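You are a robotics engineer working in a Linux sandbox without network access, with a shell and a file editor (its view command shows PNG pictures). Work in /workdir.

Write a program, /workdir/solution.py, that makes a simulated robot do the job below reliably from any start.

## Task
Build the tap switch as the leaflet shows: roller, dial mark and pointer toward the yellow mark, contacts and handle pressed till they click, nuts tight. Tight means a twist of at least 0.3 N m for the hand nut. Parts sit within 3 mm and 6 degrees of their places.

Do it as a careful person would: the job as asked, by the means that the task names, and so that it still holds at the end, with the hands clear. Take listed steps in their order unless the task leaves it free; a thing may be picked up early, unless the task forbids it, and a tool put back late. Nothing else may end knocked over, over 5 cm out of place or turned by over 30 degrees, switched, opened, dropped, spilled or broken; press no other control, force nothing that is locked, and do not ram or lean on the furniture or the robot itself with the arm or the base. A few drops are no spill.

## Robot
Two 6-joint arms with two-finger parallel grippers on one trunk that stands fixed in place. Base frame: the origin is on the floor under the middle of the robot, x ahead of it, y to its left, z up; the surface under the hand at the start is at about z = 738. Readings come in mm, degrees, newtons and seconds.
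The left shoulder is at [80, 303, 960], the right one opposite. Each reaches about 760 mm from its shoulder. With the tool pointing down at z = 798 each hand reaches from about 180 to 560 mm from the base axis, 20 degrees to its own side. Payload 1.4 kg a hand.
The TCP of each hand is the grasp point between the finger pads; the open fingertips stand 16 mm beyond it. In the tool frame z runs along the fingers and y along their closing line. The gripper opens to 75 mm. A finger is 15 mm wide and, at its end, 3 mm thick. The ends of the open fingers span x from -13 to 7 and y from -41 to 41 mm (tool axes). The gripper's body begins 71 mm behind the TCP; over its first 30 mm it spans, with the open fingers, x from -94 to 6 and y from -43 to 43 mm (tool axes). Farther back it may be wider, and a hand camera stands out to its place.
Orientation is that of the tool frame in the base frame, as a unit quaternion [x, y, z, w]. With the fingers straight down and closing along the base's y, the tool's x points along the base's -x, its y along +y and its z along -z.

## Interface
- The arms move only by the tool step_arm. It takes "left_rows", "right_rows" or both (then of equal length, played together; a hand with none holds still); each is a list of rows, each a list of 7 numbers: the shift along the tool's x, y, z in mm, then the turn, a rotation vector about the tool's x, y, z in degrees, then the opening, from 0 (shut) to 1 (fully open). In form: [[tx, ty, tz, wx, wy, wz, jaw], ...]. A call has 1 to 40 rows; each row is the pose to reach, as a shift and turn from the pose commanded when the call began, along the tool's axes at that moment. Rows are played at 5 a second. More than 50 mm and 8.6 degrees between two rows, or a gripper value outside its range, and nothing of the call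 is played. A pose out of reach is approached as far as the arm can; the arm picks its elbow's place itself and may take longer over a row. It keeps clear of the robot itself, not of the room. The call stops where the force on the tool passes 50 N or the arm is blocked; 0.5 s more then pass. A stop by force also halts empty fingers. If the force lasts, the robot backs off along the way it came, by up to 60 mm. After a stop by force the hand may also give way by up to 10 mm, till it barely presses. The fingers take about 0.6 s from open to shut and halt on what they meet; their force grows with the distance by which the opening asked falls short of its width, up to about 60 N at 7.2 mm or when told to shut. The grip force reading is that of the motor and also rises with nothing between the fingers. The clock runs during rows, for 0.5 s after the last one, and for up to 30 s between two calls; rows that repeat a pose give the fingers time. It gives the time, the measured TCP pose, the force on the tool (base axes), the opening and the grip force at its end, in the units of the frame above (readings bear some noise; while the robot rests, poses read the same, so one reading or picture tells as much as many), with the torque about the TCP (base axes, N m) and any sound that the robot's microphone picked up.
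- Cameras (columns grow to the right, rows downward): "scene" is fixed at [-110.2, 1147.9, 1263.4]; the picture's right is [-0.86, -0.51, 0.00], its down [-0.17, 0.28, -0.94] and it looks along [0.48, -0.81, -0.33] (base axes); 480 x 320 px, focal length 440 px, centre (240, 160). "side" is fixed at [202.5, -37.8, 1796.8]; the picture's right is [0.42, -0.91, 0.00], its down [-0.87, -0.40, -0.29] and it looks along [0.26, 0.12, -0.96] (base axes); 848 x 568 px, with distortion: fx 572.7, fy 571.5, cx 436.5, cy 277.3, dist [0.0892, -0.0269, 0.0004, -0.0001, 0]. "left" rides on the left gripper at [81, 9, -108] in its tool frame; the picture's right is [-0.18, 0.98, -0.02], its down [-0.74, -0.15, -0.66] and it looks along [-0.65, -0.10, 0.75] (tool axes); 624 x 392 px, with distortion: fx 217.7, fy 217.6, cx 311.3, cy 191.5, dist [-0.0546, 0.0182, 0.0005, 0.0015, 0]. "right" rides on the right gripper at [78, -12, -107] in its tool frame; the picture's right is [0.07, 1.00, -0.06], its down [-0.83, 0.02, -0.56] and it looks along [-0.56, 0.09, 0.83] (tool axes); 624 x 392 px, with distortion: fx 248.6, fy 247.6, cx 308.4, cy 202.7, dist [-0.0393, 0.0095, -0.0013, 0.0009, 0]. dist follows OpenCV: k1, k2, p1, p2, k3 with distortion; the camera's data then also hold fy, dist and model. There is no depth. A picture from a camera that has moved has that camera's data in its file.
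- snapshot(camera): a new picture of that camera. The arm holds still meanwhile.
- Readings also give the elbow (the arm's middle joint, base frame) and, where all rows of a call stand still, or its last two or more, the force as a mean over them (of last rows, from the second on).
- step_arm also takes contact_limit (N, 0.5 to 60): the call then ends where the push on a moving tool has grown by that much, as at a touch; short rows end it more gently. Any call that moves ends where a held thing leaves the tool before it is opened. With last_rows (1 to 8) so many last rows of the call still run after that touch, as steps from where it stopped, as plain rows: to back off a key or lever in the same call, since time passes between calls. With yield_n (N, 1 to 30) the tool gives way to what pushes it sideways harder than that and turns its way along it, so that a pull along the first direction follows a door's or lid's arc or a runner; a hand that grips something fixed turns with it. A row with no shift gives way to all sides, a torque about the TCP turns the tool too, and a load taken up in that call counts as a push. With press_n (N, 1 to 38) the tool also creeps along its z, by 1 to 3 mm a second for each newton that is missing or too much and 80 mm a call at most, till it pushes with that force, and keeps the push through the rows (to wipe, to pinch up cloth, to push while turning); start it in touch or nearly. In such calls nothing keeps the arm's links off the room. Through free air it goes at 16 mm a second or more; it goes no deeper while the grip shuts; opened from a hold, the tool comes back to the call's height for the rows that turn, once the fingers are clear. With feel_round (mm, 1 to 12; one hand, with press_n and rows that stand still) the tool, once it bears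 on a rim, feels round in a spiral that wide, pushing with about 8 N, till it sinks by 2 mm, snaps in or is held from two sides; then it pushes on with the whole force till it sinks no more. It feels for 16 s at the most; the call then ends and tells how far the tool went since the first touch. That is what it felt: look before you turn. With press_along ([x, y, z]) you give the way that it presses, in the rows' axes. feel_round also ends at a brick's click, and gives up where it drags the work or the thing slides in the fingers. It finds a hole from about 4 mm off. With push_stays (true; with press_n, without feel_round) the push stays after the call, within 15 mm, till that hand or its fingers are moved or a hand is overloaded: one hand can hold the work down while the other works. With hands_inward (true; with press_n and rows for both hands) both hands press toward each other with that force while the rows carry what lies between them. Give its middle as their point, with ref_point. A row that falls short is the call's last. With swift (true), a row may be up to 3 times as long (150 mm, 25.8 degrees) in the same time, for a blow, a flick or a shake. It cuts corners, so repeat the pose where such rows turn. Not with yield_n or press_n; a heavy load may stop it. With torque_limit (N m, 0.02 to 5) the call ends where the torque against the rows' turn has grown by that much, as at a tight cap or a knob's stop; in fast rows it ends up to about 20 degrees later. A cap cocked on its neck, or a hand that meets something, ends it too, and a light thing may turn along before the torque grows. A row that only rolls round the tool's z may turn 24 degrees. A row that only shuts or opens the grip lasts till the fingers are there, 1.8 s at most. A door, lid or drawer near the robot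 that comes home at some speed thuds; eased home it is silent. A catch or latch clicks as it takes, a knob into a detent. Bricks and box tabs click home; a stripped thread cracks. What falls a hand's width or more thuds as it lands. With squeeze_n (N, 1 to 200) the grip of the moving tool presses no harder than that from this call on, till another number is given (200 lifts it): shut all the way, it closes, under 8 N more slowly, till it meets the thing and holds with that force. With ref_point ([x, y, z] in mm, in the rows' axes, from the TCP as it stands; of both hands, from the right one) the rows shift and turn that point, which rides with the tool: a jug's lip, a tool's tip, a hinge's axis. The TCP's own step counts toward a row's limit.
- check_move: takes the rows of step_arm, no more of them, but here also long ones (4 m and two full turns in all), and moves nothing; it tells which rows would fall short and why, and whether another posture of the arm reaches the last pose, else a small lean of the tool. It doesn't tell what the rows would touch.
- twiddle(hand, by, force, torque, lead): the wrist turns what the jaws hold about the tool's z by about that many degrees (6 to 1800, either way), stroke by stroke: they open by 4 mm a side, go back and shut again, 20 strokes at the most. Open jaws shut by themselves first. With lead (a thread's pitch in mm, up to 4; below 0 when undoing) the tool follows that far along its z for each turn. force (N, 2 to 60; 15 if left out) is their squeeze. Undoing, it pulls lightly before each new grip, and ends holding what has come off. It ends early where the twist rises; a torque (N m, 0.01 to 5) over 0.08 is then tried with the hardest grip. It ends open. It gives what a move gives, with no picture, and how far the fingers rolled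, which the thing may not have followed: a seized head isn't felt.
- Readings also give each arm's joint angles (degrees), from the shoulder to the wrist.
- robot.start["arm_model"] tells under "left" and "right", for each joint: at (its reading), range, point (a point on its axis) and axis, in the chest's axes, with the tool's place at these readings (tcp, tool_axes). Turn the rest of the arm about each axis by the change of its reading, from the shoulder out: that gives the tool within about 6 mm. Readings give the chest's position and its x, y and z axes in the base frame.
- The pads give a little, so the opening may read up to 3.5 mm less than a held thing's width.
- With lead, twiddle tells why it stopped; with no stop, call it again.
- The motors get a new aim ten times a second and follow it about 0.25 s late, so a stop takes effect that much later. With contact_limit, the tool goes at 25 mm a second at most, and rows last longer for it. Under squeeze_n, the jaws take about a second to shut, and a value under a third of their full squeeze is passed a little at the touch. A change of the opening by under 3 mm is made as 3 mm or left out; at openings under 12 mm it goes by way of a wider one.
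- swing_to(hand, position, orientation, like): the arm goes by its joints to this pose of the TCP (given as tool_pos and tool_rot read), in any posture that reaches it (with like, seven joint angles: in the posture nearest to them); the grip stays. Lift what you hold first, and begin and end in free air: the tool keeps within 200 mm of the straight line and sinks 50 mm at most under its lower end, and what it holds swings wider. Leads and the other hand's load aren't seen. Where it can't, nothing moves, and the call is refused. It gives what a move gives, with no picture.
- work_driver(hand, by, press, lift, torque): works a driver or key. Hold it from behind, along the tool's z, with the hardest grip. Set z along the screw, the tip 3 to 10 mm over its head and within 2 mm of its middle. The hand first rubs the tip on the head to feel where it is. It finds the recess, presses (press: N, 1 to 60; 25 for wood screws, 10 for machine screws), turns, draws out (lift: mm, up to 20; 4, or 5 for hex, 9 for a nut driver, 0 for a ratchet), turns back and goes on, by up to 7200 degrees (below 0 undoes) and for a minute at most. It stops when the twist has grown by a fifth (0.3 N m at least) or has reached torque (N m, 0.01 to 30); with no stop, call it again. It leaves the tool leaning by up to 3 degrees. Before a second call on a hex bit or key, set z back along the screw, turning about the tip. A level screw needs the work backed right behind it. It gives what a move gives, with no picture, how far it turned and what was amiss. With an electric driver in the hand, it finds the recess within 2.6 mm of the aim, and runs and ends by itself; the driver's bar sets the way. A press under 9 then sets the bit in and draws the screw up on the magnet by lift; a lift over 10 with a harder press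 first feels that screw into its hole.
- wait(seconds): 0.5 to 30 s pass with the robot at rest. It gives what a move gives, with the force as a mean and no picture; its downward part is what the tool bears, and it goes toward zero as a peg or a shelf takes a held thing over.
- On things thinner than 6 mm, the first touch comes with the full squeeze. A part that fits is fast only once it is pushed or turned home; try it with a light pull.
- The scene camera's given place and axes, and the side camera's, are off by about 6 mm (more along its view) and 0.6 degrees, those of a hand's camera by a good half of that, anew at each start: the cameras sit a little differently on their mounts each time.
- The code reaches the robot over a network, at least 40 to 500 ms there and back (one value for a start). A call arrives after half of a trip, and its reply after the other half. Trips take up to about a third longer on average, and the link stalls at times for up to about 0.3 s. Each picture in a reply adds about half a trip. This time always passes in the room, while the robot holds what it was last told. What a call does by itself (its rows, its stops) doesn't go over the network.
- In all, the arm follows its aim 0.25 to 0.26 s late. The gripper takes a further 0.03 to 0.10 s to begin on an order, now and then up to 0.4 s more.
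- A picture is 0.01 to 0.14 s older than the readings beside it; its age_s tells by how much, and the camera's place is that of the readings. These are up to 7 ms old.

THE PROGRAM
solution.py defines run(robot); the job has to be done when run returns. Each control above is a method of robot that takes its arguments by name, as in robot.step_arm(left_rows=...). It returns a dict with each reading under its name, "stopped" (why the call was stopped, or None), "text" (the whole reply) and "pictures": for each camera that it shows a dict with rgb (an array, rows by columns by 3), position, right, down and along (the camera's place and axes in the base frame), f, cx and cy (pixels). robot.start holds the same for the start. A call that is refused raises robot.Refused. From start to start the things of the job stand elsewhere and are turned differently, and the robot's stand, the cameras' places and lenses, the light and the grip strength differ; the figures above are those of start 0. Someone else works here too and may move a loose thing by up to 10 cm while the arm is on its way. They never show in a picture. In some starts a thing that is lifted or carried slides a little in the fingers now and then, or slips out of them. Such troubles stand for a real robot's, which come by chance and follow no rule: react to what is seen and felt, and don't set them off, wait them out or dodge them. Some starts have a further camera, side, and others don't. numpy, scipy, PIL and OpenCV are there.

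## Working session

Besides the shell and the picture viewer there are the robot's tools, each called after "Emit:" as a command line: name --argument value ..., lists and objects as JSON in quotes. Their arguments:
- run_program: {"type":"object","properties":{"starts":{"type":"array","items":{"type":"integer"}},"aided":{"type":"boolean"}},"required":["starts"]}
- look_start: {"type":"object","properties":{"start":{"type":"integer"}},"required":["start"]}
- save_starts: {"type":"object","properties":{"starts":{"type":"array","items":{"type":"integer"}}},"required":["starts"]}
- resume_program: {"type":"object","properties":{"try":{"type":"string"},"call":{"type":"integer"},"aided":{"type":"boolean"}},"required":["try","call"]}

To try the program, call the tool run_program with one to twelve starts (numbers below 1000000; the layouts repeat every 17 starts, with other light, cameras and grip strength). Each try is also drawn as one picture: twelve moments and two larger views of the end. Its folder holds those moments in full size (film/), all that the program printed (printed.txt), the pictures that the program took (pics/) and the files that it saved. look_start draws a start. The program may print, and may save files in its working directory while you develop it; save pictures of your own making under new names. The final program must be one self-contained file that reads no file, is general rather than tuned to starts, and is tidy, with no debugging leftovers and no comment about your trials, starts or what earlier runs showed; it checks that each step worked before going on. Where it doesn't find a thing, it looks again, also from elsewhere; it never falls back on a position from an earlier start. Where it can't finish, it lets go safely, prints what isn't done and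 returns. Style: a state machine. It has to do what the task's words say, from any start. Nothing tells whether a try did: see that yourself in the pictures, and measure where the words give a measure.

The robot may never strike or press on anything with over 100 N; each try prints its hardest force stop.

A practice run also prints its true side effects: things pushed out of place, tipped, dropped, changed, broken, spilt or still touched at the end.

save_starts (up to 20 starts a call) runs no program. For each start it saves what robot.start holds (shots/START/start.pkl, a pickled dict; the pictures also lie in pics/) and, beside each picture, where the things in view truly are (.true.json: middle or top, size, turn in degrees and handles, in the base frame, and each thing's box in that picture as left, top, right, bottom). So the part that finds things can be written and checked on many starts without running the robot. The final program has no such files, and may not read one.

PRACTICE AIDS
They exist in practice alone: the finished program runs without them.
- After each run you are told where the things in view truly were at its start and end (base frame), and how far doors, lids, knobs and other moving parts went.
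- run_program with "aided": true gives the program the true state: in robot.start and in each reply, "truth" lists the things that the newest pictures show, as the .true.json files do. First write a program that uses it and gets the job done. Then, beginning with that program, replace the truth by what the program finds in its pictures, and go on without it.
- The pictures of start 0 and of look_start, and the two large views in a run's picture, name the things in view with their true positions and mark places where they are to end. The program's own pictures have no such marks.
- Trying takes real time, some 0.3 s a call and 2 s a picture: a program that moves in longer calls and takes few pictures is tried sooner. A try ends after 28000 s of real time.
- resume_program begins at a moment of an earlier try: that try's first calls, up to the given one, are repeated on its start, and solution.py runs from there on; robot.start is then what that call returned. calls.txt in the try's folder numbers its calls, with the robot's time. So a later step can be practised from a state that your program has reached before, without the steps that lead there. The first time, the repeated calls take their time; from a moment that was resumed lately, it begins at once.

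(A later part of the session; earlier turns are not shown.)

```bash
cd /workdir && cat src/a_geometry.py src/b_shapes.py src/c_kinematics.py src/e_arm.py
```

```text
"""Builds the tap switch: six contacts, the rotor, two spacers, the dial plate, two hand nuts and the handle.

The hand cameras find the base and the parts by fitting the outlines of their shapes to the edges in the pictures.
The base is also the target on which the arms' errors, the parts' scale and the table's height are calibrated. It is
towed to where both hands reach it from above. Each part is then picked up, set down and gripped anew if it lies badly,
checked in the fingers and put on its pin. Contacts and handle count as fast once they click, nuts once they take
the twist. `Job` is the state machine that runs all this.
"""

import contextlib
import copy
import itertools
from dataclasses import dataclass
from enum import Enum, auto
from functools import lru_cache

import cv2
import numpy as np
from scipy.optimize import least_squares
from scipy.spatial import ConvexHull
from scipy.spatial.transform import Rotation

HANDS = ("left", "right")


# ---------------------------------------------------------------- poses (4 x 4, mm, degrees)

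def rot(axis, degrees):
    """Turn about the x, y or z axis; an array of angles gives a stack of poses."""
    a = np.radians(degrees)
    i, j = {"x": (1, 2), "y": (2, 0), "z": (0, 1)}[axis]
    T = np.zeros(np.shape(a) + (4, 4)) + np.eye(4)
    T[..., i, i] = T[..., j, j] = np.cos(a)
    T[..., j, i], T[..., i, j] = np.sin(a), -np.sin(a)
    return T


def shift(x=0.0, y=0.0, z=0.0):
    xyz = np.stack(np.broadcast_arrays(x, y, z), -1)
    T = np.zeros(xyz.shape[:-1] + (4, 4)) + np.eye(4)
    T[..., :3, 3] = xyz
    return T


def pose(position, R):
    T = np.eye(4)
    T[:3, :3], T[:3, 3] = R, position
    return T


def inverse(T):
    return np.linalg.inv(T)


def apply(T, points):
    """Points (n x 3) through one pose or a stack of poses."""
    return np.asarray(points, float) @ np.swapaxes(T[..., :3, :3], -1, -2) + T[..., None, :3, 3]


def point(T, p):
    return T[..., :3, :3] @ np.asarray(p, float) + T[..., :3, 3]


def nudged(T, d):
    """T shifted by d[:3] and turned about its own origin by the rotation vector d[3:]."""
    return pose(T[:3, 3] + d[:3], cv2.Rodrigues(np.radians(d[3:6]))[0] @ T[:3, :3])


def difference(A, B):
    """The d for which nudged(B, d) is A; also for stacks."""
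    R = A[..., :3, :3] @ np.swapaxes(B[..., :3, :3], -1, -2)
    return np.concatenate([A[..., :3, 3] - B[..., :3, 3], Rotation.from_matrix(R).as_rotvec(degrees=True)], -1)


def heading(v):
    v = np.asarray(v)
    return np.degrees(np.arctan2(v[..., 1], v[..., 0]))


def wrap(degrees, period=360.0):
    return (degrees + period / 2) % period - period / 2


def length(v):
    return np.linalg.norm(v, axis=-1)


def unit(v):
    return v / np.maximum(length(v), 1e-9)[..., None]


def between(A, B, count):
    """Poses in even steps from A (left out) to B."""
    return np.array([nudged(A, difference(B, A) * (i + 1) / count) for i in range(count)])


# ---------------------------------------------------------------- shapes

# How the inside of a contour differs from its outside, as weights on red, green, blue and yellowness.
LIGHT, DARK, WARM, GOLD, ANY = range(5)
TONES = np.array([[1, 0, 0, 0], [0, -1, 0, 0], [1, 0, -1, 0], [0.15, 0.4, -0.75, 0.4], [0, 0, 0, 0]], np.float32)


def circle(r, z, x=0.0, y=0.0, n=40):
    a = np.arange(n) * 2 * np.pi / n
    return np.column_stack([x + r * np.cos(a), y + r * np.sin(a), np.full(n, z)])


def flat(corners, z):
    return np.column_stack([corners, np.full(len(corners), z)]).astype(float)


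def rectangle(x0, x1, y0, y1):
    return [(x0, y0), (x1, y0), (x1, y1), (x0, y1)]


class Solid:
    """A convex piece. Its outline is looked for in pictures if it has a tone."""

    def __init__(self, corners, tone=None, rough=None):
        self.corners, self.tone = np.asarray(corners, float), tone
        self.rough = self.corners if rough is None else rough
        self.planes = np.unique(ConvexHull(self.rough).equations.round(5), axis=0)
        self.middle = (self.corners.min(0) + self.corners.max(0)) / 2
        self.radius = length(self.corners - self.middle).max()

    def skin(self, step):
        """Points about a step apart on the surface."""
        n = int(4 * self.radius / step) + 1
        mix = np.array([(i, j, n - i - j) for i in range(n + 1) for j in range(n + 1 - i)]) / n
        points = np.vstack([self.corners, *(mix @ self.corners[ConvexHull(self.corners).simplices])])
        return points[np.unique(np.round(points / step), axis=0, return_index=True)[1]]

    def hides(self, points, eye, margin):
        """Whether the lines from the points to the eye pass through the piece, grown by the margin."""
        at = points @ self.planes[:, :3].T + self.planes[:, 3] - margin
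        rate = (eye - points) @ self.planes[:, :3].T + 1e-9
        enter = np.where(rate < 0, -at / rate, 0).max(1)
        leave = np.where(rate > 0, -at / rate, 1).min(1)
        return np.maximum(enter, 0) < np.minimum(leave, 1)

    def silhouette(self, eye):
        """The corners that outline the piece, counter-clockwise as the eye sees them."""
        w = unit(eye - self.middle)
        u = unit(np.cross([0.36, 0.8, 0.48], w))
        rays = (self.corners - eye) @ np.array([u, np.cross(w, u), -w]).T
        seen = (1000 * rays[:, :2] / np.maximum(rays[:, 2:], 1)).astype(np.float32)
        return self.corners[cv2.convexHull(seen, returnPoints=False)[:, 0]]


def turned(profile, tone=None, x=0.0, y=0.0):
    """A round piece from (radius, height) pairs."""
    fine, rough = (np.vstack([circle(r, z, x, y, n) for r, z in profile]) for n in (40, 14))
    return Solid(fine, tone, rough)


def prism(corners, z0, z1, tone=None):
    return Solid(np.vstack([flat(corners, z0), flat(corners, z1)]), tone)


def along_loop(loop, step):
    """Evenly spaced points of a closed line, and its direction at each."""
    sides = np.roll(loop, -1, 0) - loop
    ends = np.cumsum(length(sides))
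    count = max(6, int(ends[-1] / step))
    way = (np.arange(count) + 0.5) * ends[-1] / count
    i = np.searchsorted(ends, way)
    tangents = unit(sides[i])
    return loop[i] + sides[i] - tangents * (ends[i] - way)[:, None], tangents


class Shape:
    """Convex pieces, and marks on their level faces as (loop, tone, side): side 1 faces up, -1 down."""

    def __init__(self, solids, marks=()):
        self.solids, self.marks = list(solids), list(marks)
        self.corners = np.vstack([s.corners for s in self.solids])
        self.middle = (self.corners.min(0) + self.corners.max(0)) / 2
        self.radius = length(self.corners - self.middle).max()
        self.is_big = self.radius > 60

    def scaled(self, scale):
        return Shape([Solid(scale * s.corners, s.tone, scale * s.rough) for s in self.solids],
                     [(scale * loop, tone, side) for loop, tone, side in self.marks])

    def skin(self, step):
        return np.vstack([s.skin(step) for s in self.solids])

    def hides(self, points, eye, margin):
        if not np.any(length(np.cross(unit(points - eye), self.middle - eye)) < self.radius + margin):
            return np.zeros(len(points), bool)
        return np.any([s.hides(points, eye, margin) for s in self.solids], 0)

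    def contours(self, eye, step):
        """Points, directions and tones of the contours that the eye can see."""
        loops = [(s.silhouette(eye), s.tone, i) for i, s in enumerate(self.solids) if s.tone is not None]
        loops += [(loop[::side], tone, -1) for loop, tone, side in self.marks
                  if side * unit(eye - loop[0])[2] > 0.2]
        if not loops:
            return np.zeros((0, 3)), np.zeros((0, 3)), np.zeros(0, int)
        samples = [along_loop(loop, step) for loop, _, _ in loops]
        points, tangents = (np.vstack(column) for column in zip(*samples))
        counts = [len(p) for p, _ in samples]
        tones, owner = (np.repeat([loop[k] for loop in loops], counts) for k in (1, 2))
        lifted = points + 0.6 * unit(eye - points)
        seen = np.ones(len(points), bool)
        for i, solid in enumerate(self.solids):
            near = length(np.cross(unit(points - eye), solid.middle - eye)) < solid.radius
            near = np.flatnonzero(near & seen & (owner != i))
            alike = (tones[near] == solid.tone) & (owner[near] >= 0)
            start = np.where(alike[:, None], 2 * points[near] - eye, lifted[near])
            seen[near] = ~solid.hides(start, eye, 0.0)
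        return points[seen], tangents[seen], tones[seen]


# ---------------------------------------------------------------- kinematics

DOWN = rot("y", 180)
PINCH = np.array([0.0, 0.0, 11.0])  # where the pads hold, in the tool's frame
JOINT_AXES = "zyyyzx"
LINKS = [shift(20) @ rot("y", -90), shift(264), shift(245, 0, 60), shift(74), shift(),
         shift(166.3, 0, -44) @ rot("y", 90)]
JOINT_LOW = np.array([-145.0, -88, 18, -88, -88, -118])
JOINT_HIGH = np.array([145.0, 118, 175, 88, 88, 118])
ELBOW_LIMITS = 42, 30, 22  # tried in turn: the straighter the elbow, the less reliable the readings
STIFFNESS = np.array([80.0, 80, 80, 40, 10, 10]) * 1000 * np.pi / 180  # N mm per degree


def chain(root, joints):
    """The frames of the six joints and of the tool."""
    frames = [root + np.zeros(np.shape(joints)[:-1] + (4, 4))]
    for i, (axis, link) in enumerate(zip(JOINT_AXES, LINKS)):
        frames.append(frames[-1] @ rot(axis, np.asarray(joints)[..., i]) @ link)
    return frames


def pushing(root, joints, force):
    """The commands with which the soft joints, at each row of angles, make the fingers exert a force (N)."""
    frames = np.array(chain(root, joints))
    axes = np.array([frame[:, :3, "xyz".index(axis)] for frame, axis in zip(frames, JOINT_AXES)])
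    torques = (np.cross(axes, point(frames[-1], PINCH) - frames[:6, :, :3, 3]) * force).sum(-1)
    return joints + torques.T / STIFFNESS


def solve_joints(root, T):
    """Joint angles for tool poses; for a pose that is too far the elbow comes out straight."""
    T = inverse(root) @ T
    wrist = point(T, (-44, 0, -166.3))
    azimuth = heading(wrist)
    local = rot("z", -azimuth) @ T
    z = local[..., :3, 2]
    yaw, pitch = np.degrees(np.arcsin(np.clip(z[..., 1], -1, 1))), np.arctan2(-z[..., 2], z[..., 0])
    roll = heading((rot("z", -yaw) @ rot("y", -np.degrees(pitch)) @ local)[..., 1:3, 1])
    out, up = length(wrist[..., :2]) - 20 - 74 * np.cos(pitch), wrist[..., 2] + 74 * np.sin(pitch)
    upper, fore, crank = 264, np.hypot(245, 60), np.arctan2(60, 245)
    bend = np.arccos(np.clip((out ** 2 + up ** 2 - upper ** 2 - fore ** 2) / (2 * upper * fore), -1, 1))
    shoulder = np.arctan2(out, up) - np.arctan2(fore * np.sin(bend), upper + fore * np.cos(bend))
    elbow = bend + crank
    return np.stack([azimuth, *np.degrees([shoulder, elbow, pitch + np.pi / 2 - shoulder - elbow]), yaw, roll], -1)


# ---------------------------------------------------------------- an arm

FULL_OPENING = 75.0
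FINGERTIP = 14.5  # how far the shut fingers reach beyond the tool's origin
PUSHES = 16, 28, 38, 44  # N, tried in turn on a part that has to click
FRICTION_LAG = np.array([0.1, 0.28, 0.08, 0.1, 0.12, 0.12])  # degrees by which a moving joint trails
# How far the mount, the joints and the tool tend to be, and may be, from where the motors reckon them.
ERROR_MEAN = np.r_[0, 0, 0, 0, -1.1, 0, 0, 1.75, 0, 0, 0, 0, 1.3, 0, -0.3, 0, -0.1, 0]
ERROR_SPREAD = np.r_[6, 6, 4, 0.4, 0.5, 0.5, 0.3, 0.5, 0.6, 3, 2, 2.5, 1, 0.8, 1.5, 0.25, 0.25, 0.25]


class Setback(Exception):
    """A step did not work and has to be planned anew."""


@lru_cache(64)
def gripper(width):
    heel, knuckle, root = (-67.9, 2.1, -58), (5.8, 7.5, -12.5), (6.1, 2.1, -53.4)
    tip = [(5.6, 0.1, 14.5), (-7, 0.1, 14.3), (5.6, 2.8, 14.5), knuckle, root, heel]
    back = [(5.8, 1, -12.5), knuckle, (6.1, 24.4, -53.4), root, (-30, 6, -58)]
    fingers = [Solid((np.array(piece) + (0, width / 2, 0)) * (1, side, 1), DARK)
               for side in (1, -1) for piece in (tip, back)]
    span = width / 2 + 28
    sliders = [prism(rectangle(-30, 9, -span, span), -75, -51), prism(rectangle(-94, -30, -span, span), -75, -56)]
    body = [prism(rectangle(-94, 9, -45, 45), -101, -64), turned([(32, -101), (32, -140)], x=-44)]
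    return Shape(fingers + sliders + body)


class Arm:
    """An arm with its camera. Poses are true ones; `errors` tells how the motors' readings differ from them."""

    def __init__(self, robot, hand):
        self.robot, self.hand, self.side = robot, hand, 1 if hand == "left" else -1
        self.mount = shift(*robot.start["chest position"]) @ shift(60, 300 * self.side)
        self.errors, self.heard = ERROR_MEAN, ""
        self.take(robot.start)
        self.aim, self.jaw = self.reading, FULL_OPENING
        self.elbow_limit = ELBOW_LIMITS[0]
        self.partner = None
        self.mishaps = []  # tool poses of moves that went wrong
        self.adrift = True  # the robot's own aim may differ from self.aim
        self.eye = inverse(self.reading) @ View(robot.start["pictures"][hand]).pose

    def take(self, reply):
        q, side = reply[f"{self.hand}_joint angles"], self.side
        self.joints = np.array([-side * q[0], q[1], q[3], q[4], side * (q[5] - 90), -side * q[6]])
        turn = Rotation.from_quat(reply[f"{self.hand}_tool_rot"]).as_matrix()
        self.reading = pose(reply[f"{self.hand}_tool_pos"], turn)
        self.rounding = inverse(chain(self.mount, self.joints)[-1]) @ self.reading
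        self.width = reply[f"{self.hand}_width"]
        self.twist = reply[f"{self.hand}_ft_torque"][2]
        self.heard += str(reply.get("heard", ""))
        return reply

    def forward(self, joints, errors):
        return chain(nudged(self.mount, errors[:6]), joints + errors[6:12])[-1] @ nudged(np.eye(4), errors[12:])

    @property
    def pose(self):
        return self.forward(self.joints, self.errors) @ self.rounding

    @property
    def strain(self):
        """How many degrees each joint trails its command."""
        return solve_joints(self.mount, self.aim) - self.joints

    def solve(self, T):
        """Motor angles for tool poses, and how many degrees they keep from their limits (below 0: out of reach)."""
        flange = T @ inverse(nudged(np.eye(4), self.errors[12:]))
        true = solve_joints(nudged(self.mount, self.errors[:6]), flange)
        joints, low = true - self.errors[6:12], np.r_[JOINT_LOW[:2], self.elbow_limit, JOINT_LOW[3:]]
        return joints, np.minimum(np.minimum(true, joints) - low, JOINT_HIGH - joints).min(-1)

    @lru_cache(64)
    def cloud(self, width, step=16):
        """Points on the gripper and its camera."""
        camera = Solid(self.eye[:3, 3] + 20 * unit(np.array(list(itertools.product((-1, 0, 1), repeat=3)))))
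        solids = gripper(min(width, FULL_OPENING)).solids[:-1] + [camera]
        return np.vstack([solid.skin(step if solid.tone else 1.5 * step) for solid in solids])

    def play(self, aims, **options):
        """Commands poses, as the motors reckon them, one row each; steps that are too long are divided."""
        rows = [self.aim]
        for aim in aims:
            step = difference(aim, rows[-1])
            rows += list(between(rows[-1], aim, int(max(length(step[:3]) / 48, length(step[3:]) / 8.4)) + 1))
        for i in range(1, len(rows), 40):
            batch = np.array(rows[i:i + 40])
            steps = difference(inverse(self.aim) @ batch, np.eye(4))
            table = np.column_stack([steps, np.full(len(steps), self.jaw / FULL_OPENING)]).round(4).tolist()
            reply = self.take(self.robot.step_arm(**{f"{self.hand}_rows": table}, **options))
            fell_short, self.aim = "out of reach" in reply["text"], batch[-1]
            if reply["stopped"] or fell_short:  # both arms are then told to stay where they are
                for arm in self, self.partner:
                    arm.take(reply)
                    arm.aim, arm.adrift = arm.reading, True
            if fell_short:
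                raise Setback(f"the {self.hand} arm fell short of its aim")
            if "left the tool" in reply["text"] and not self.jaw:
                raise Setback(f"the {self.hand} hand lost its hold")
            if reply["stopped"]:
                break
        return reply

    def follow(self, poses, force=(0, 0, 0), trim=0.0, **options):
        """Moves through poses, leading the soft joints so that the tool also exerts the force (N)."""
        targets = self.solve(np.array(poses))[0]
        aims, lead = pushing(self.mount, targets, force) + trim, np.zeros(6)
        for aim, step in zip(aims, np.diff([self.joints, *targets], axis=0)):
            lead = np.clip(lead + 2 * step, -FRICTION_LAG, FRICTION_LAG)
            aim += lead
        return self.play(chain(self.mount, np.clip(aims, JOINT_LOW, JOINT_HIGH))[-1], **options)

    def line(self, T, speed=100, **options):
        """Moves straight to a pose at so many mm a second."""
        count = int(length(T[:3, 3] - self.pose[:3, 3]) * 5 / speed) + 1
        return self.follow([*between(self.pose, T, count), T], **options)

    def travel(self, T, relief, load=(), clearance=22):
        """Moves to a pose, rising only as far as the things on the way demand. The load is points on the tool."""
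        self.relax()
        start, end = self.solve(self.pose)[0], np.clip(self.solve(T)[0], JOINT_LOW, JOINT_HIGH)
        count = int(max(abs(end - start).max() / 7, length(T[:3, 3] - self.pose[:3, 3]) / 35)) + 2
        way = self.forward(np.linspace(start, end, count), self.errors)
        cloud = np.vstack([self.cloud(round(max(self.jaw, self.width))), np.reshape(load, (-1, 3))])
        needed = np.pad(np.maximum(clearance - relief.gap(apply(way, cloud), 20), 0), 1, "edge")
        way = shift(z=np.max([needed[:-2], needed[1:-1], needed[2:]], 0)) @ way
        up, down = (int(length(A[:3, 3] - B[:3, 3]) / 22) + 1 for A, B in ((self.pose, way[0]), (way[-1], T)))
        reply = self.follow([*between(self.pose, way[0], up), *way, *between(way[-1], T, down + 1), T])
        if reply["stopped"]:
            raise Setback(f"the {self.hand} arm was stopped: {reply['stopped']}")

    def settle(self, T, tolerance, tries=4):
        """Corrects what friction has left between the tool and a pose."""
        trim = np.zeros(6)
        for _ in range(tries):
            if length((T[:3, 3] - self.pose[:3, 3]) / tolerance) < 1:
                break
            trim += 0.5 * (self.solve(T)[0] - self.solve(self.pose)[0])
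            self.follow([T], trim=np.clip(trim, -1.5, 1.5))

    def lower(self, home):
        """Sinks toward a pose in steps till it is there or held up, and tells how far above it the tool stays."""
        while True:
            aim = max(self.pose[2, 3] - home[2, 3] - 11, -3)
            self.line(shift(z=aim) @ home, 25)
            height = self.pose[2, 3] - home[2, 3]
            note("lower", aim, difference(self.pose, home))
            if aim == -3 or height > aim + 4:
                return height

    def rub(self, T, reach):
        """Slides to and fro through a pose under a light push, each time in another direction."""
        t = np.linspace(0, np.pi, 37)[1:]
        swing = reach * np.sin(6 * t)
        self.follow([*shift(swing * np.cos(t), swing * np.sin(t)) @ T, T], (0, 0, -2))

    def press_home(self):
        """Builds up a push where the tool stands and takes it off again, harder each time, till something clicks."""
        ramp = np.outer([0.2, 0.4, 0.6, 0.8, 1, 1, 1, 1, 0.7, 0.4, 0.1, 0], (0, 0, -1))
        for force in PUSHES:
            if "snap" not in self.heard:
                with contextlib.suppress(Setback):  # near its trunk the robot may not command the whole push
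                    self.follow([self.pose] * len(ramp), force * ramp)
                self.relax()
                note("pressed", force, self.pose[:3, 3], self.heard)
        return "snap" in self.heard

    def relax(self):
        """Commands the present pose outright, so that the aim is known again after the robot has moved by itself."""
        if self.adrift:
            self.aim = self.reading
            position, turn = self.aim[:3, 3].tolist(), Rotation.from_matrix(self.aim[:3, :3]).as_quat().tolist()
            with contextlib.suppress(self.robot.Refused):
                self.take(self.robot.swing_to(hand=self.hand, position=position, orientation=turn))
                self.adrift = False

    def grip(self, opening, **options):
        self.jaw = min(opening, FULL_OPENING)
        return self.play([self.aim] * 2, **options)

    def look(self, table):
        view = View(self.robot.snapshot(camera=self.hand)["pictures"][self.hand])
        view.arm, view.joints, view.rounding = self, self.joints, self.rounding
        view.pose = self.pose @ self.eye
        view.free = 1 - view.stencil(gripper(round(self.width)), self.pose, 2)
        view.balance(table)
        return view

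    def find_eye(self, table):
        """Finds the camera's true place on the hand from the fingers' outline."""
        self.grip(50)
        view = self.look(table)
        view.free[:] = 1
        found = fit(view, gripper(self.width), self.pose, spread(4, 4, 4, 0.35, 0.35, 0.35), (), 22, (6, 4, 2.5, 1.5))
        if found.score > 0.5:
            self.eye = inverse(found.pose) @ view.pose
        return found.score > 0.5
```

```bash
cd /workdir && cat src/f_parts.py src/g_scene.py src/h_bench.py
```

```text
# ---------------------------------------------------------------- the parts
# A part's frame has its origin at the foot of its bore, z up and its mark toward -y. That of the base lies on its
# top face. Sizes are nominal; the catalogue scales them.

BASE_HEIGHT, STAND_HEIGHT = 27.5, 14.0
PINS, STUDS, MARK = circle(36, 0, n=6), circle(74, 0, n=2), np.array([0.0, -54, 0])
X, _, Z = np.eye(3)
ALONG_X, ALONG_Y, ALONG_Z = rot("z", 90), np.eye(4), rot("x", 90)  # lines along which the jaws close
UPRIGHT, LYING, UPSIDE_DOWN = np.eye(4), rot("x", 90), rot("y", 180)
TIGHT = 0.3  # N m
LOBE = 45  # degrees from one lobe of a hand nut to the next
TURNS = np.arange(0, 360, 15)
STAND = Shape([prism(rectangle(-36, 36, -45, 45), -STAND_HEIGHT, 0)])  # what the dial plate first lies on


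def base_shape():
    solids = [prism(rectangle(-90, 90, -62.5, 62.5), -7.5, 0, WARM),
              prism(rectangle(-95, 95, -67.5, 67.5), -27.5, -7.5), turned([(3.5, 0), (3.5, 18.8), (2.9, 19.8)])]
    solids += [turned([(4, 0), (4, 63.5), (3.6, 64.5)], ANY, x) for x in STUDS[:, 0]]
    solids += [turned([(2.5, 0), (2.5, 12.1), (1.7, 13.1)], None, x, y) for x, y, _ in PINS]
    loops = [flat([(-12.6, -60.4), (12.6, -60.4), (0, -41.6)], 0.2), circle(2.9, 19.8)]
    loops += [circle(4.05, 1.35, x, y) for x, y in rectangle(-80, 80, -53, 53)]
    for x, y, _ in PINS:
        loops += [circle(8.2, 0.3, x, y), circle(1.7, 13.1, x, y), circle(1.4, 0.7, 1.55 * x, 1.55 * y)]
    return Shape(solids, [(loop, LIGHT, 1) for loop in loops])


def contact_shape():
    return Shape([turned([(6.2, 0), (6.8, 0.7), (6.8, 21.5), (5.1, 23.7)], GOLD)], [(circle(2.8, -0.1), DARK, -1)])


def rotor_shape():
    return Shape([turned([(8.2, 0), (8.2, 24.2)], WARM), prism(rectangle(-7.5, 7.5, -27.4, 7.6), 24.2, 29.3, WARM),
                  turned([(12.8, 0.3), (12.8, 21.5)], WARM, 0, -21.4), turned([(6.05, 29.3), (6.05, 55.5)], WARM),
                  prism(rectangle(-4.05, 4.05, -4.05, 4.05), 55.5, 66.5, ANY)])


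def spacer_shape():
    return Shape([turned([(10.9, 0), (10.9, 43.3)], ANY)],
                 [(circle(10.9, 43.4), ANY, 1), (circle(4.5, 43.4), DARK, 1), (circle(4.5, -0.1), DARK, -1)])


def plate_shape():
    half = np.vstack([flat([(39, -17.9), (90, -17.9), (90, 17.9), (39, 17.9)], 8.05), circle(43, 8.05, n=120)[9:52]])
    marks = [(np.vstack([half, half * [-1, -1, 1]]), ANY, 1), (flat([(-13, -40.4), (13, -40.4), (0, -19)], 8), GOLD, 1)]
    marks += [(circle(r, 8, x), DARK, 1) for r, x in ((4.9, -74), (7.2, 0), (4.9, 74))]
    return Shape([turned([(43, 0), (43, 8)]), prism(rectangle(-90, 90, -17.9, 17.9), 0, 8)], marks)


def nut_shape():
    marks = [(circle(r, z), tone, side) for r, tone in ((6, LIGHT), (4, DARK)) for z, side in ((17.7, 1), (-0.1, -1))]
    return Shape([turned([(13, 0), (14.3, 1), (14.3, 16.3), (13, 17.6)], DARK)], marks)


def handle_shape():
    pointer = [(-11, -11), (11, -11), (1.9, -28.4), (-1.9, -28.4)]
    outlines = rectangle(-7.4, 7.4, 11, 31.9), rectangle(-11, 11, -11, 11), pointer
    return Shape([prism(outline, 0, 24.2, DARK) for outline in outlines],
                 [(flat([(0, -27.2), (6.8, -3.9), (-6.8, -3.9)], 24.4), LIGHT, 1)])


@dataclass(eq=False)
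class Kind:
    name: str
    model: Shape
    spot: tuple  # colour, place and radius of the patch that it is noticed by
    postures: list  # how it can rest, the usual way first
    pinches: list  # place, closing line, width and drawback of each way to hold it
    places: list = ()  # where it belongs on the base
    lead_in: float = 0.0  # how far above its place it meets its pin
    stand_off: float = 0.0  # how far above its place it stays till it is pressed or screwed down
    is_round: bool = False
    clicks: bool = False

    def rescale(self, scale):
        self.shape, self.entry, self.short = self.model.scaled(scale), scale * self.lead_in, scale * self.stand_off
        self.colour, self.patch, self.patch_radius = self.spot[0], scale * np.array(self.spot[1]), scale * self.spot[2]
        self.rests = [shift(z=R[2, 3] - apply(R, self.shape.corners)[:, 2].min()) @ R for R in self.postures]
        self.seats = [shift(*scale * np.array(place)) for place in self.places]
        self.skin = self.shape.skin(3 + self.shape.radius / 12)
        grasps = [(shift(*scale * np.array(place)) @ line @ rot("z", flip) @ rot("y", pitch) @ shift(*-PINCH),
                   scale * width, drawback)
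                  for place, line, width, drawback in self.pinches for flip in (0, 180) for pitch in TURNS]
        self.grasps, self.widths, self.drawbacks = (np.array(column) for column in zip(*grasps))

    def twins(self, T):
        """The poses that can't be told from T."""
        return T @ rot("z", TURNS if self.is_round and abs(T[2, 2]) > 0.9 else [0])


class Catalogue:
    def __init__(self):
        lines = rot("z", range(0, 180, 30))
        self.base = Kind("base", base_shape(), (warm_or_dark, (0, 0, 0), 78), [UPRIGHT],
                         [(stud + z * Z, line, 8, z / 30) for stud in STUDS for z in (24, 48) for line in lines])
        self.contact = Kind("contact", contact_shape(), (warm, (0, 0, 12), 7), [LYING, UPRIGHT, UPSIDE_DOWN],
                            [((0, 0, 16), ALONG_X, 14, 0), ((0, 0, 8), ALONG_X, 14, 1.2),
                             ((0, 0, 12), ALONG_Z, 24, 0.6)],
                            PINS, 13.1, 1.2, is_round=True, clicks=True)
        # The pads had best lie along the flats of the rotor's square, whose corners can catch on them.
        self.rotor = Kind("rotor", rotor_shape(), (warm, (0, -16, 14), 14),
                          [UPRIGHT, rot("y", 90) @ rot("z", -10), rot("y", -90) @ rot("z", 10)],
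                          [((0, 0, 44), line, 12, abs(line[0, 0] * line[0, 1])) for line in lines], [(0, 0, 0)], 24)
        self.spacer = Kind("spacer", spacer_shape(), (dim, (0, 0, 43), 4.5), [UPRIGHT, LYING],
                           [((0, 0, 30), ALONG_X, 22, 0)], STUDS, 64.5, is_round=True)
        self.plate = Kind("dial plate", plate_shape(), (warm, (0, -33, 8), 8), [shift(z=STAND_HEIGHT), UPRIGHT],
                          [((x, 0, 4), ALONG_Y, 36, abs(x) / 50 - 1) for x in (-72, -52, 52, 72)], [(0, 0, 44)], 23)
        self.nut = Kind("hand nut", nut_shape(), (dark, (0, 0, 10), 14), [UPRIGHT, LYING],
                        [((0, 0, 10), ALONG_X, 28, 0)], STUDS + 52 * Z, 12.5, 6.7, is_round=True)
        self.handle = Kind("handle", handle_shape(), (dark, (0, 6, 12), 18), [UPRIGHT, *rot("y", [90, -90])],
                           [((0, 0, 12), ALONG_X, 22, 0), ((0, 1.7, 12), ALONG_Y, 60, 1.2)],
                           [(0, 0, 56)], 11, 1.2, clicks=True)
        self.order = [self.contact, self.rotor, self.spacer, self.plate, self.nut, self.handle]
        self.rescale(1.0)

    def rescale(self, scale):
        for kind in [self.base, *self.order]:
            kind.rescale(scale)


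# ---------------------------------------------------------------- the scene

TRUNK = flat(rectangle(60, 186, -600, 600), 868)


class Calibration:
    """Finds the arms' errors, the parts' scale and the table's height from sightings of the base."""

    def __init__(self, arms):
        self.arms, self.sightings = arms, []
        self.scale, self.table = 1.0, 738.0
        self.stands = []  # x, y and turn of the base, for each place that it has stood at

    @property
    def base(self):
        x, y, turn = self.stands[-1]
        return shift(x, y, self.table + BASE_HEIGHT * self.scale) @ rot("z", turn)

    def add(self, view, found):
        seen = inverse(view.pose) @ found.pose
        seen[:3, 3] /= self.scale
        weight = np.linalg.cholesky(inverse(4 * found.doubt + spread(0.5, 0.5, 0.5, 0.15, 0.15, 0.15))).T
        self.sightings.append((view.arm, view.joints, view.rounding, seen, weight, len(self.stands) - 1))

    def solve(self):
        groups = [[np.array(column) for column in zip(*[s[1:] for s in self.sightings if s[0] is arm])]
                  for arm in self.arms]

        def misfit(x):
            errors, (scale, table), stands = x[:36].reshape(2, -1), x[36:38], x[38:].reshape(-1, 3)
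            bases = shift(stands[:, 0], stands[:, 1], table + BASE_HEIGHT * scale / 100) @ rot("z", stands[:, 2])
            parts = [((errors - ERROR_MEAN) / ERROR_SPREAD).ravel(), [(scale - 100) / 5, (table - 738) / 8]]
            parts.append((stands - self.stands).ravel() / 200)
            for arm, own, group in zip(self.arms, errors, groups):
                if group:
                    joints, rounding, seen, weight, stand = group
                    seen = seen.copy()
                    seen[:, :3, 3] *= scale / 100
                    off = difference(arm.forward(joints, own) @ rounding @ arm.eye @ seen, bases[stand])
                    off = np.einsum("nij,nj->ni", weight, off)
                    parts.append((off / (1 + (length(off)[:, None] / 5) ** 2) ** 0.25).ravel())
            return np.concatenate(parts)

        start = np.r_[self.arms[0].errors, self.arms[1].errors, 100 * self.scale, self.table, np.ravel(self.stands)]
        x = least_squares(misfit, start, ftol=1e-5, max_nfev=30).x
        self.arms[0].errors, self.arms[1].errors = x[:36].reshape(2, -1)
        self.scale, self.table, self.stands = x[36] / 100, x[37], list(x[38:].reshape(-1, 3))


class Relief:
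    """The heights of the table and of the things (shape, pose) on it, in cells of 2 mm."""
    HEADROOM = 8.0
    CELL, CORNER, SIZE = 2.0, np.array([60, -700]), np.array([440, 700])

    def __init__(self, table, things):
        self.table, self.maps = table, {0: np.full(self.SIZE, table, np.float32)}
        pieces = [apply(T, solid.corners) for shape, T in things for solid in shape.solids]
        for corners in sorted(pieces + [TRUNK], key=lambda corners: corners[:, 2].max()):
            outline = cv2.convexHull(self.cells(corners)[:, ::-1].copy())
            cv2.fillConvexPoly(self.maps[0], outline, corners[:, 2].max() + self.HEADROOM)

    def cells(self, points):
        return np.clip(np.round((points[..., :2] - self.CORNER) / self.CELL), 0, self.SIZE - 1).astype(np.int32)

    def gap(self, points, margin):
        """How far the points of each set stay above everything within the margin around them."""
        if margin not in self.maps:
            disc = cv2.getStructuringElement(cv2.MORPH_ELLIPSE, (2 * round(margin / self.CELL) + 1,) * 2)
            self.maps[margin] = cv2.dilate(self.maps[0], disc)
        cells = self.cells(points)
        return (points[..., 2] - self.maps[margin][cells[..., 0], cells[..., 1]]).min(-1)

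    def clear(self, points, margin):
        """Whether each set of points keeps the margin from all things; it may graze the table."""
        return self.gap(points, margin) > -3.5

    def room(self, points):
        """How far each point is from the nearest thing, seen from above."""
        distances = cv2.distanceTransform(np.uint8(self.maps[0] < self.table + 1), cv2.DIST_L2, 5) * self.CELL
        cells = self.cells(points)
        return distances[cells[..., 0], cells[..., 1]]


@dataclass(eq=False)
class Part:
    kind: Kind
    pose: np.ndarray
    seat: np.ndarray = None  # its pose on the base, once it is fitted
    fast: bool = False  # whether it has also been pressed home or tightened
    tries: int = 0  # to make it fast
    surprises: int = 0  # how often in a row a hand has seen it away from where it was thought to lie


def patches(views, colour, z, radius, area):
    """The places (x, y) on a level where the views agree on a patch of colour, the clearest first."""
    cell = max(2.2, radius / 12)
    xs, ys = (np.arange(low - 2 * radius, high + 2 * radius, cell) for low, high in area)
    grid = np.stack(np.broadcast_arrays(xs[:, None], ys, z), -1)
    votes, total = 0.0, 0.05
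    for view in views:
        pixels = view.pixels(grid)
        weight = view.shows(pixels) * np.clip(unit(view.pose[:3, 3] - grid)[..., 2] - 0.4, 0, 1)
        votes, total = votes + weight * colour(view.sample(pixels)), total + weight
    votes, n = np.float32(votes / total), int(2 * radius / cell)
    r = cell * np.hypot(*np.mgrid[-n:n + 1, -n:n + 1]) / radius
    inside, around = r <= 1, (r > 1.3) & (r <= 2)
    contrast = cv2.filter2D(votes, -1, inside / inside.sum() - around / around.sum())
    peaks = (contrast >= cv2.dilate(contrast, np.uint8(r <= 1.5))) & (contrast > 0.1)
    peaks[:n] = peaks[-n:] = peaks[:, :n] = peaks[:, -n:] = False
    return sorted(zip(grid[peaks][:, :2], contrast[peaks]), key=lambda patch: -patch[1])


def best_views(views, shape, T):
    x, y, z = point(T, shape.middle)
    around = circle(shape.radius, z, x, y, n=8)
    return sorted(views, key=lambda view: length(view.pose[:3, 3] - (x, y, z))
                  / (0.01 + view.shows(view.pixels(around)).mean() ** 2))[:4]


class Bench:
    """What is known of the things on the table."""
    AREA = np.array([(190, 800), (-580, 580)])
    SURE, LIKELY = 0.5, 0.27  # share of its contours that a thing has to show anywhere, and where it is expected
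    EXACT = 0.68  # share of its contours that the base shows if its pose is just right

    def __init__(self, arms):
        self.calibration, self.kinds = Calibration(arms), Catalogue()
        self.base, self.parts, self.fixtures = None, [], []
        self.base_moved = False

    @property
    def table(self):
        return self.calibration.table

    def things(self, without=()):
        known = [part for part in [self.base, *self.parts] if part and part not in without]
        return [(part.kind.shape, part.pose if part.seat is None else self.base.pose @ part.seat) for part in known]

    def relief(self, without=(), extra=()):
        return Relief(self.table, [*self.things(without), *self.fixtures, *extra])

    def fitted(self, kind=None):
        return [part for part in self.parts if part.seat is not None and kind in (None, part.kind)]

    @property
    def loose(self):
        return [part for part in self.parts if part.seat is None]

    def first_due(self, parts):
        kind = min((part.kind for part in parts), key=self.kinds.order.index)
        return [part for part in parts if part.kind is kind]

    def riders(self, T):
        """The fitted parts as they would stand if the base had a pose."""
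        return [(part.kind.shape, T @ part.seat) for part in self.fitted()]

    def missing(self, kind):
        return len(kind.seats) - sum(part.kind is kind for part in self.parts)

    @property
    def complete(self):
        return not any(map(self.missing, self.kinds.order))

    def occupied(self, p):
        return any(shape.hides(point(inverse(T), [*p[:2], self.table])[None], point(inverse(T), [*p[:2], 1200]), 2)[0]
                   for shape, T in self.things())

    def locate(self, part, views, slack, turn=12, enough=SURE):
        """Refines a resting part's pose, which may be so many mm and degrees off, and tells how well it shows."""
        T, shape, screens = part.pose, part.kind.shape, self.things([part])
        # The height is told from the size only for a big thing, or where the arm is so stretched that it sags.
        sagging = len(views) == 1 and views[0].joints[2] < 55
        rise, tilt = (4, 0.7) if shape.is_big else (7, 0.7) if sagging else (0.7 * len(views), 0.2)
        doubt, scores, shares = spread(slack, slack, rise, tilt, tilt, turn), [0.0], [0.05]
        for view in views:
            slide = 2 * np.sqrt(doubt[0, 0] + doubt[1, 1]) * view.focal[0] / length(view.pose[:3, 3] - T[:3, 3])
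            found = fit(view, shape, T, doubt, screens, int(np.clip(slide, 3, 36)))
            scores.append(found.score), shares.append(found.share ** 2)
            if found.score > enough:
                T, doubt = found.pose, 2 * found.doubt + spread(1.5, 1.5, 1, 0.05, 0.05, 1)
        rise = 0 if shape.is_big else T[2, 3] - part.pose[2, 3]
        if part.kind is self.kinds.contact and self.bore_shows(T, views, screens) < 0:
            T = T @ shift(z=2 * shape.middle[2]) @ UPSIDE_DOWN
        return Fit(shift(z=-rise) @ T, doubt, np.average(scores, weights=shares), np.sqrt(max(shares)), rise)

    def sight_base(self, view):
        """The base's pose as one view has it, which makes up for the arm's errors in that posture."""
        shape, T = self.kinds.base.shape, self.base.pose
        others = self.things([self.base, *self.fitted()])

        def fit_from(guess, slide):
            return fit(view, shape, guess, spread(4, 4, 3, 0.5, 0.5, 2), others + self.riders(guess), slide)

        found = fit_from(T, 12)
        if found.score < self.EXACT:
            turns = rot("z", range(-15, 16, 5))
            found = best_fit([found, *(fit_from(fit_from(guess, 24).pose, 0) for guess in T @ turns)])
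        off = difference(found.pose, T)
        if found.score > self.EXACT and (length(off[:2]) > 5 or abs(off[5]) > 2):  # it has slid
            self.base.pose = nudged(T, off * (1, 1, 0, 0, 0, 1))
        return found

    def shows_seated(self, part, view):
        home = shift(z=part.kind.short) @ self.sight_base(view).pose @ part.seat
        found = fit(view, part.kind.shape, home, spread(0.4, 0.4, 6, 0.5, 0.5, 3), self.things([part]), 12)
        note("seated", part.kind.name, found.score * 100, found.share * 100, difference(found.pose, home), view=view, items=[(part.kind.shape, found.pose)], loud=1)
        return found.score > self.LIKELY and abs(found.pose[2, 3] - home[2, 3]) < 5

    def bore_shows(self, T, views, screens):
        """Above 0 if a contact's dark bore is at the end where the pose has it, below 0 if it is at the other."""
        evidence, half = 0.0, self.kinds.contact.shape.middle[2]
        for view in views:
            eye = view.pose[:3, 3]
            facing = unit(point(inverse(T), eye) - half * Z)[2]
            z = half * (1 + np.sign(facing))
            rings = np.vstack([circle(1, z, n=10), circle(4.4, z, n=10)])
            points = apply(T, rings)
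            hidden = any(s.hides(apply(inverse(S), points), point(inverse(S), eye), 0).any() for s, S in screens)
            if abs(facing) > 0.25 + 0.3 / len(views) and view.shows(view.pixels(points)).all() and not hidden:
                green = view.sample(view.pixels(apply(T @ shift(*np.mgrid[-2:3, -2:3].reshape(2, -1)), rings)))[..., 1]
                darkest = (green[:, :10].mean(1) / (np.percentile(green[:, 10:], 20, axis=1) + 1e-3)).min()
                evidence += np.clip(darkest - 0.69, -0.35, 0.2) * facing ** 3 / length(eye - points[0]) ** 2
        return evidence

    def guesses(self, kind, rest, place, views, slack):
        """The likeliest poses of a kind that rests in a given way with its patch at a place, and its best views."""
        patch = point(rest, kind.patch)
        turns = [0] if len(kind.twins(rest)) > 1 else np.arange(0, 360, 10 if kind.shape.is_big else 22.5)
        guesses = shift(*place, self.table) @ rot("z", turns) @ shift(*-patch[:2]) @ rest
        views = best_views(views, kind.shape, guesses[0])
        reach = int(slack * views[0].focal[0] / length(views[0].pose[:3, 3] - guesses[0, :3, 3])) + 2
        outlines = [Outline(views[0], kind.shape, T, most=120) for T in guesses]
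        matches = np.array([o.best_slide(reach)[1] if len(o.points) > 5 else 0 for o in outlines])
        return guesses[np.argsort(-matches)[:3]], views

    def matches(self, kind, views, area, slack, count):
        """Merits and poses of what looks like a kind, the best first. Odd rests are tried only if need be."""
        matches = []
        for i, rest in enumerate(kind.rests):
            places = patches(views, kind.colour, self.table + point(rest, kind.patch)[2], kind.patch_radius, area)
            for place, contrast in itertools.islice((p for p in places if not self.occupied(p[0])), count + 9):
                if sum(merit > 0.95 for merit, _ in matches) < count:
                    guesses, nearest = self.guesses(kind, rest, place, views, slack)
                    found = best_fit(self.locate(Part(kind, T), nearest, slack) for T in guesses)
                    matches.append((found.score + 0.4 * min(contrast, 0.7) - 0.1 * (i > 0), found.pose))
            if sum(merit > 0.85 for merit, _ in matches) >= count:
                break
        note(kind.name, [(round(m, 2), T[:3, 3].round(), round(T[2, 2], 1)) for m, T in sorted(matches, key=lambda m: -m[0])[:count + 2]])
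        return sorted(matches, key=lambda match: -match[0])

    def refresh(self, views):
        """Follows loose parts that have shifted a little, and forgets those that are gone from their places."""
        for part in self.loose:
            found = self.locate(part, best_views(views, part.kind.shape, part.pose), 7)
            note("refresh", part.kind.name, found.score * 100, found.share * 100, difference(found.pose, part.pose)) if found.share > 0.9 and (found.score < 0.5 or length(found.pose[:3, 3] - part.pose[:3, 3]) > 8) else 0
            if found.score > self.SURE:
                part.pose = found.pose
            elif found.score < self.LIKELY and found.share > 0.9:
                self.parts.remove(part)

    def discover(self, views, area=AREA):
        """Adds the missing parts that the views show, and gives the places of the best doubtful matches."""
        doubtful = {}
        self.refresh(views)
        for kind in sorted(self.kinds.order, key=lambda kind: -kind.shape.radius) * 2:
            slack = 3 + min(kind.shape.radius / 5, 8)
            for merit, T in self.matches(kind, views, area, slack, self.missing(kind)) if self.missing(kind) else ():
                if self.missing(kind) and not self.occupied(point(T, kind.shape.middle)):
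                    if merit > 0.72:
                        self.parts.append(Part(kind, T))
                    else:
                        doubtful.setdefault(kind, T[:3, 3])
        return [place for kind, place in doubtful.items() if self.missing(kind)]

    def discover_base(self, views):
        """Finds the base roughly, in views whose poses may still be some degrees off."""
        kind, plate = self.kinds.base, self.kinds.plate
        mark = point(plate.seats[0], plate.patch) if self.fitted(plate) else MARK * self.calibration.scale
        top = self.table + BASE_HEIGHT
        places = [place for place, _ in patches(views, kind.colour, top, kind.patch_radius, self.AREA)]
        for place in ([self.base.pose[:2, 3]] if self.base else []) + places[:4]:
            for view in self.guesses(kind, kind.rests[0], place, views, 0)[1]:
                found = best_fit(fit(view, kind.shape, T, spread(30, 30, 20, 4, 4, 6), (), 40, (8, 5, 3, 1.5))
                                 for T in self.guesses(kind, kind.rests[0], place, [view], 40)[0])
                found = fit(view, kind.shape, found.pose, spread(5, 5, 5, 1, 1, 1), self.riders(found.pose))
                either_way = found.pose @ rot("z", [0, 180])
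                marks = view.pixels(point(either_way, mark))
                yellow = view.sample(marks) @ (0, 1, -1)
                note("base", place, found.score * 100, found.pose[:3, 3], yellow * 100, view.shows(marks))
                if found.score > self.SURE and view.shows(marks).all() and np.ptp(yellow) > 0.15:
                    self.base = Part(kind, either_way[yellow.argmax()])
                    return True
        return False

    def calibrate(self, views):
        """Learns from views of the base where it now stands, and corrects their poses."""
        calibration, earlier = self.calibration, len(self.calibration.sightings)
        calibration.stands.append(np.r_[self.base.pose[:2, 3], heading(self.base.pose[:2, 0])])
        for slide, reaches in (36, (8, 5, 3, 1.5)), (0, (4, 2.5, 1.5)):
            del calibration.sightings[earlier:]
            for view in views:
                found = fit(view, self.kinds.base.shape, calibration.base, spread(20, 20, 20, 4, 4, 4),
                            self.things([self.base]), slide, reaches)
                if found.score > self.SURE and found.share > (0.22 if self.fitted(self.kinds.plate) else 0.4):
                    calibration.add(view, found)
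            calibration.solve()
            self.kinds.rescale(calibration.scale)
            for view in views:
                view.pose = view.arm.forward(view.joints, view.arm.errors) @ view.rounding @ view.arm.eye
        self.base.pose, self.base_moved = calibration.base, False
        note("calibrated", len(views), len(calibration.sightings) - earlier, round(calibration.scale * 100, 1), calibration.table, calibration.stands[-1], *[a.errors for a in calibration.arms])
```

```bash
cd /workdir && cat dev/faronly.py; echo ----; cat tmp/reach.py; echo ----; cat tmp/far2.py; echo ----; cat lg.sh; cat sm.sh; ls runs | tail -30
```

```text
def plan_next(bench,arms):
    if not hasattr(bench,'far'):
        p=max((p for p in bench.loose if p.kind is not bench.kinds.plate),key=lambda p:np.hypot(p.pose[0,3]-60,abs(p.pose[1,3])-300));bench.far=p.kind,p.pose[:3,3]
    p=min((p for p in bench.loose if p.kind is bench.far[0]),key=lambda p:length(p.pose[:3,3]-bench.far[1]));bench.far=p.kind,p.pose[:3,3]
    return plan_part(bench,arms,[p],shift(325,0,bench.table+28),[(bench.kinds.base.shape,bench.base.pose)])
def _end(s): note('GOT IT');raise SystemExit
Job.insert=Job.set_down=_end
----
import glob,pickle,sys
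def note(*a,**k): pass
exec(''.join(open(f).read() for f in sorted(glob.glob('src/*.py'))))
np.set_printoptions(precision=1,suppress=True)
def load(run,k):
    st=pickle.load(open(f'runs/{run}/st/{k}.pkl','rb'))
    class R: start=pickle.load(open('shots/0/start.pkl','rb'));Refused=KeyError
    job=Job(R);B=job.bench;C=B.calibration
    for a,e,y in zip(job.arms,st['errors'],st['eyes']): a.errors,a.eye=e,y;a.take(st['last'])
    C.scale,C.table,C.stands,sg=st['cal'];B.kinds.rescale(C.scale);K={k.name:k for k in B.kinds.order}
    B.base=Part(B.kinds.base,st['base']);B.parts=[Part(K[n],T,s,s is not None) for n,T,s in st['parts']];B.fixtures=[(STAND,T) for T in st['fix']];job.arm=job.arms[0]
    return job
if __name__=='__main__':
  job=load('034_start85',313);a=job.arms[1];B=job.bench;cl=a.cloud(0,8)
  for lim in (32,24,19):
    a.elbow_limit=lim;out=[]
    for tilt in (50,55,58,61,64,67,70,73):
        best=(0,)
        for roll in range(-110,111,10):
            r=np.arange(650,800,1.);T=a.mount@rot('z',10)@shift(r,0,B.table+9-a.mount[2,3])@rot('y',-tilt)@DOWN@rot('z',roll)@shift(*-PINCH)
            gap=apply(T[0],cl[cl[:,2]<-5])[:,2].min()-B.table;ok=a.solve(T)[1]>0
            if ok.any() and gap>3 and r[ok].max()>best[0]: best=(int(r[ok].max()),roll,round(gap))
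        out.append((tilt,*best))
    print(lim,out)
----
import sys,time;sys.path.insert(0,'tmp')
from reach import *
for k in (313,321):
  job=load('034_start85',k);t=time.time()
  s=job.plan();m=job.move
  print(s,job.arms[0].elbow_limit,type(m).__name__,m.cost,round(time.time()-t,1))
  if isinstance(m,Nudge): print(point(m.part.pose,m.part.kind.shape.middle),point(m.tools,PINCH)[[0,-1]].ravel(),m.tools[0,:3,2],m.tools[0,:3,0])
----
#!/bin/bash
# lg.sh run [regex]
grep -v ' STATE ' /workdir/runs/$1/notes.txt | grep -E "${2:-.}" | sed -E 's/ +/ /g; s/\[ /[/g; s/ \]/]/g; s/array//g; s/-0\.([] ])/0\1/g; s/\.([] ,])/\1/g' | cut -c1-${W:-170}
#!/bin/bash
for r in /workdir/runs/$1_*; do echo -n "${r##*/} snaps $(grep -c 'heard: snap' $r/texts.txt) "; grep -o 'heard: [a-z]*' $r/texts.txt | grep -v snap | sort | uniq -c | tr '\n' ' '; grep -o 'STATE [A-Z_]*' $r/notes.txt | grep -E 'PLAN|RECOVER|SEARCH|TOW|NUDGE|INSPECT|AGAIN|SURVEY|FIND' | sort | uniq -c | awk '{printf "%s:%s ",$3,$1}'; echo -n "maxtry $(grep -o 'tried [0-9]' $r/notes.txt | sort | tail -1 | cut -c7) "; tail -1 $r/notes.txt; done
028_start42
028_start51
028_start52
028_start61
029_start70
029_start72
029_start73
029_start74
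029_start75
029_start77
029_start80
029_start81
029_start84
030_start72
031_start72
032_start72
033_start72
034_start70
034_start72
034_start85
034_start88
034_start96
034_start99
035_start102
035_start119
035_start17
035_start25
035_start59
035_start76
035_start85
```

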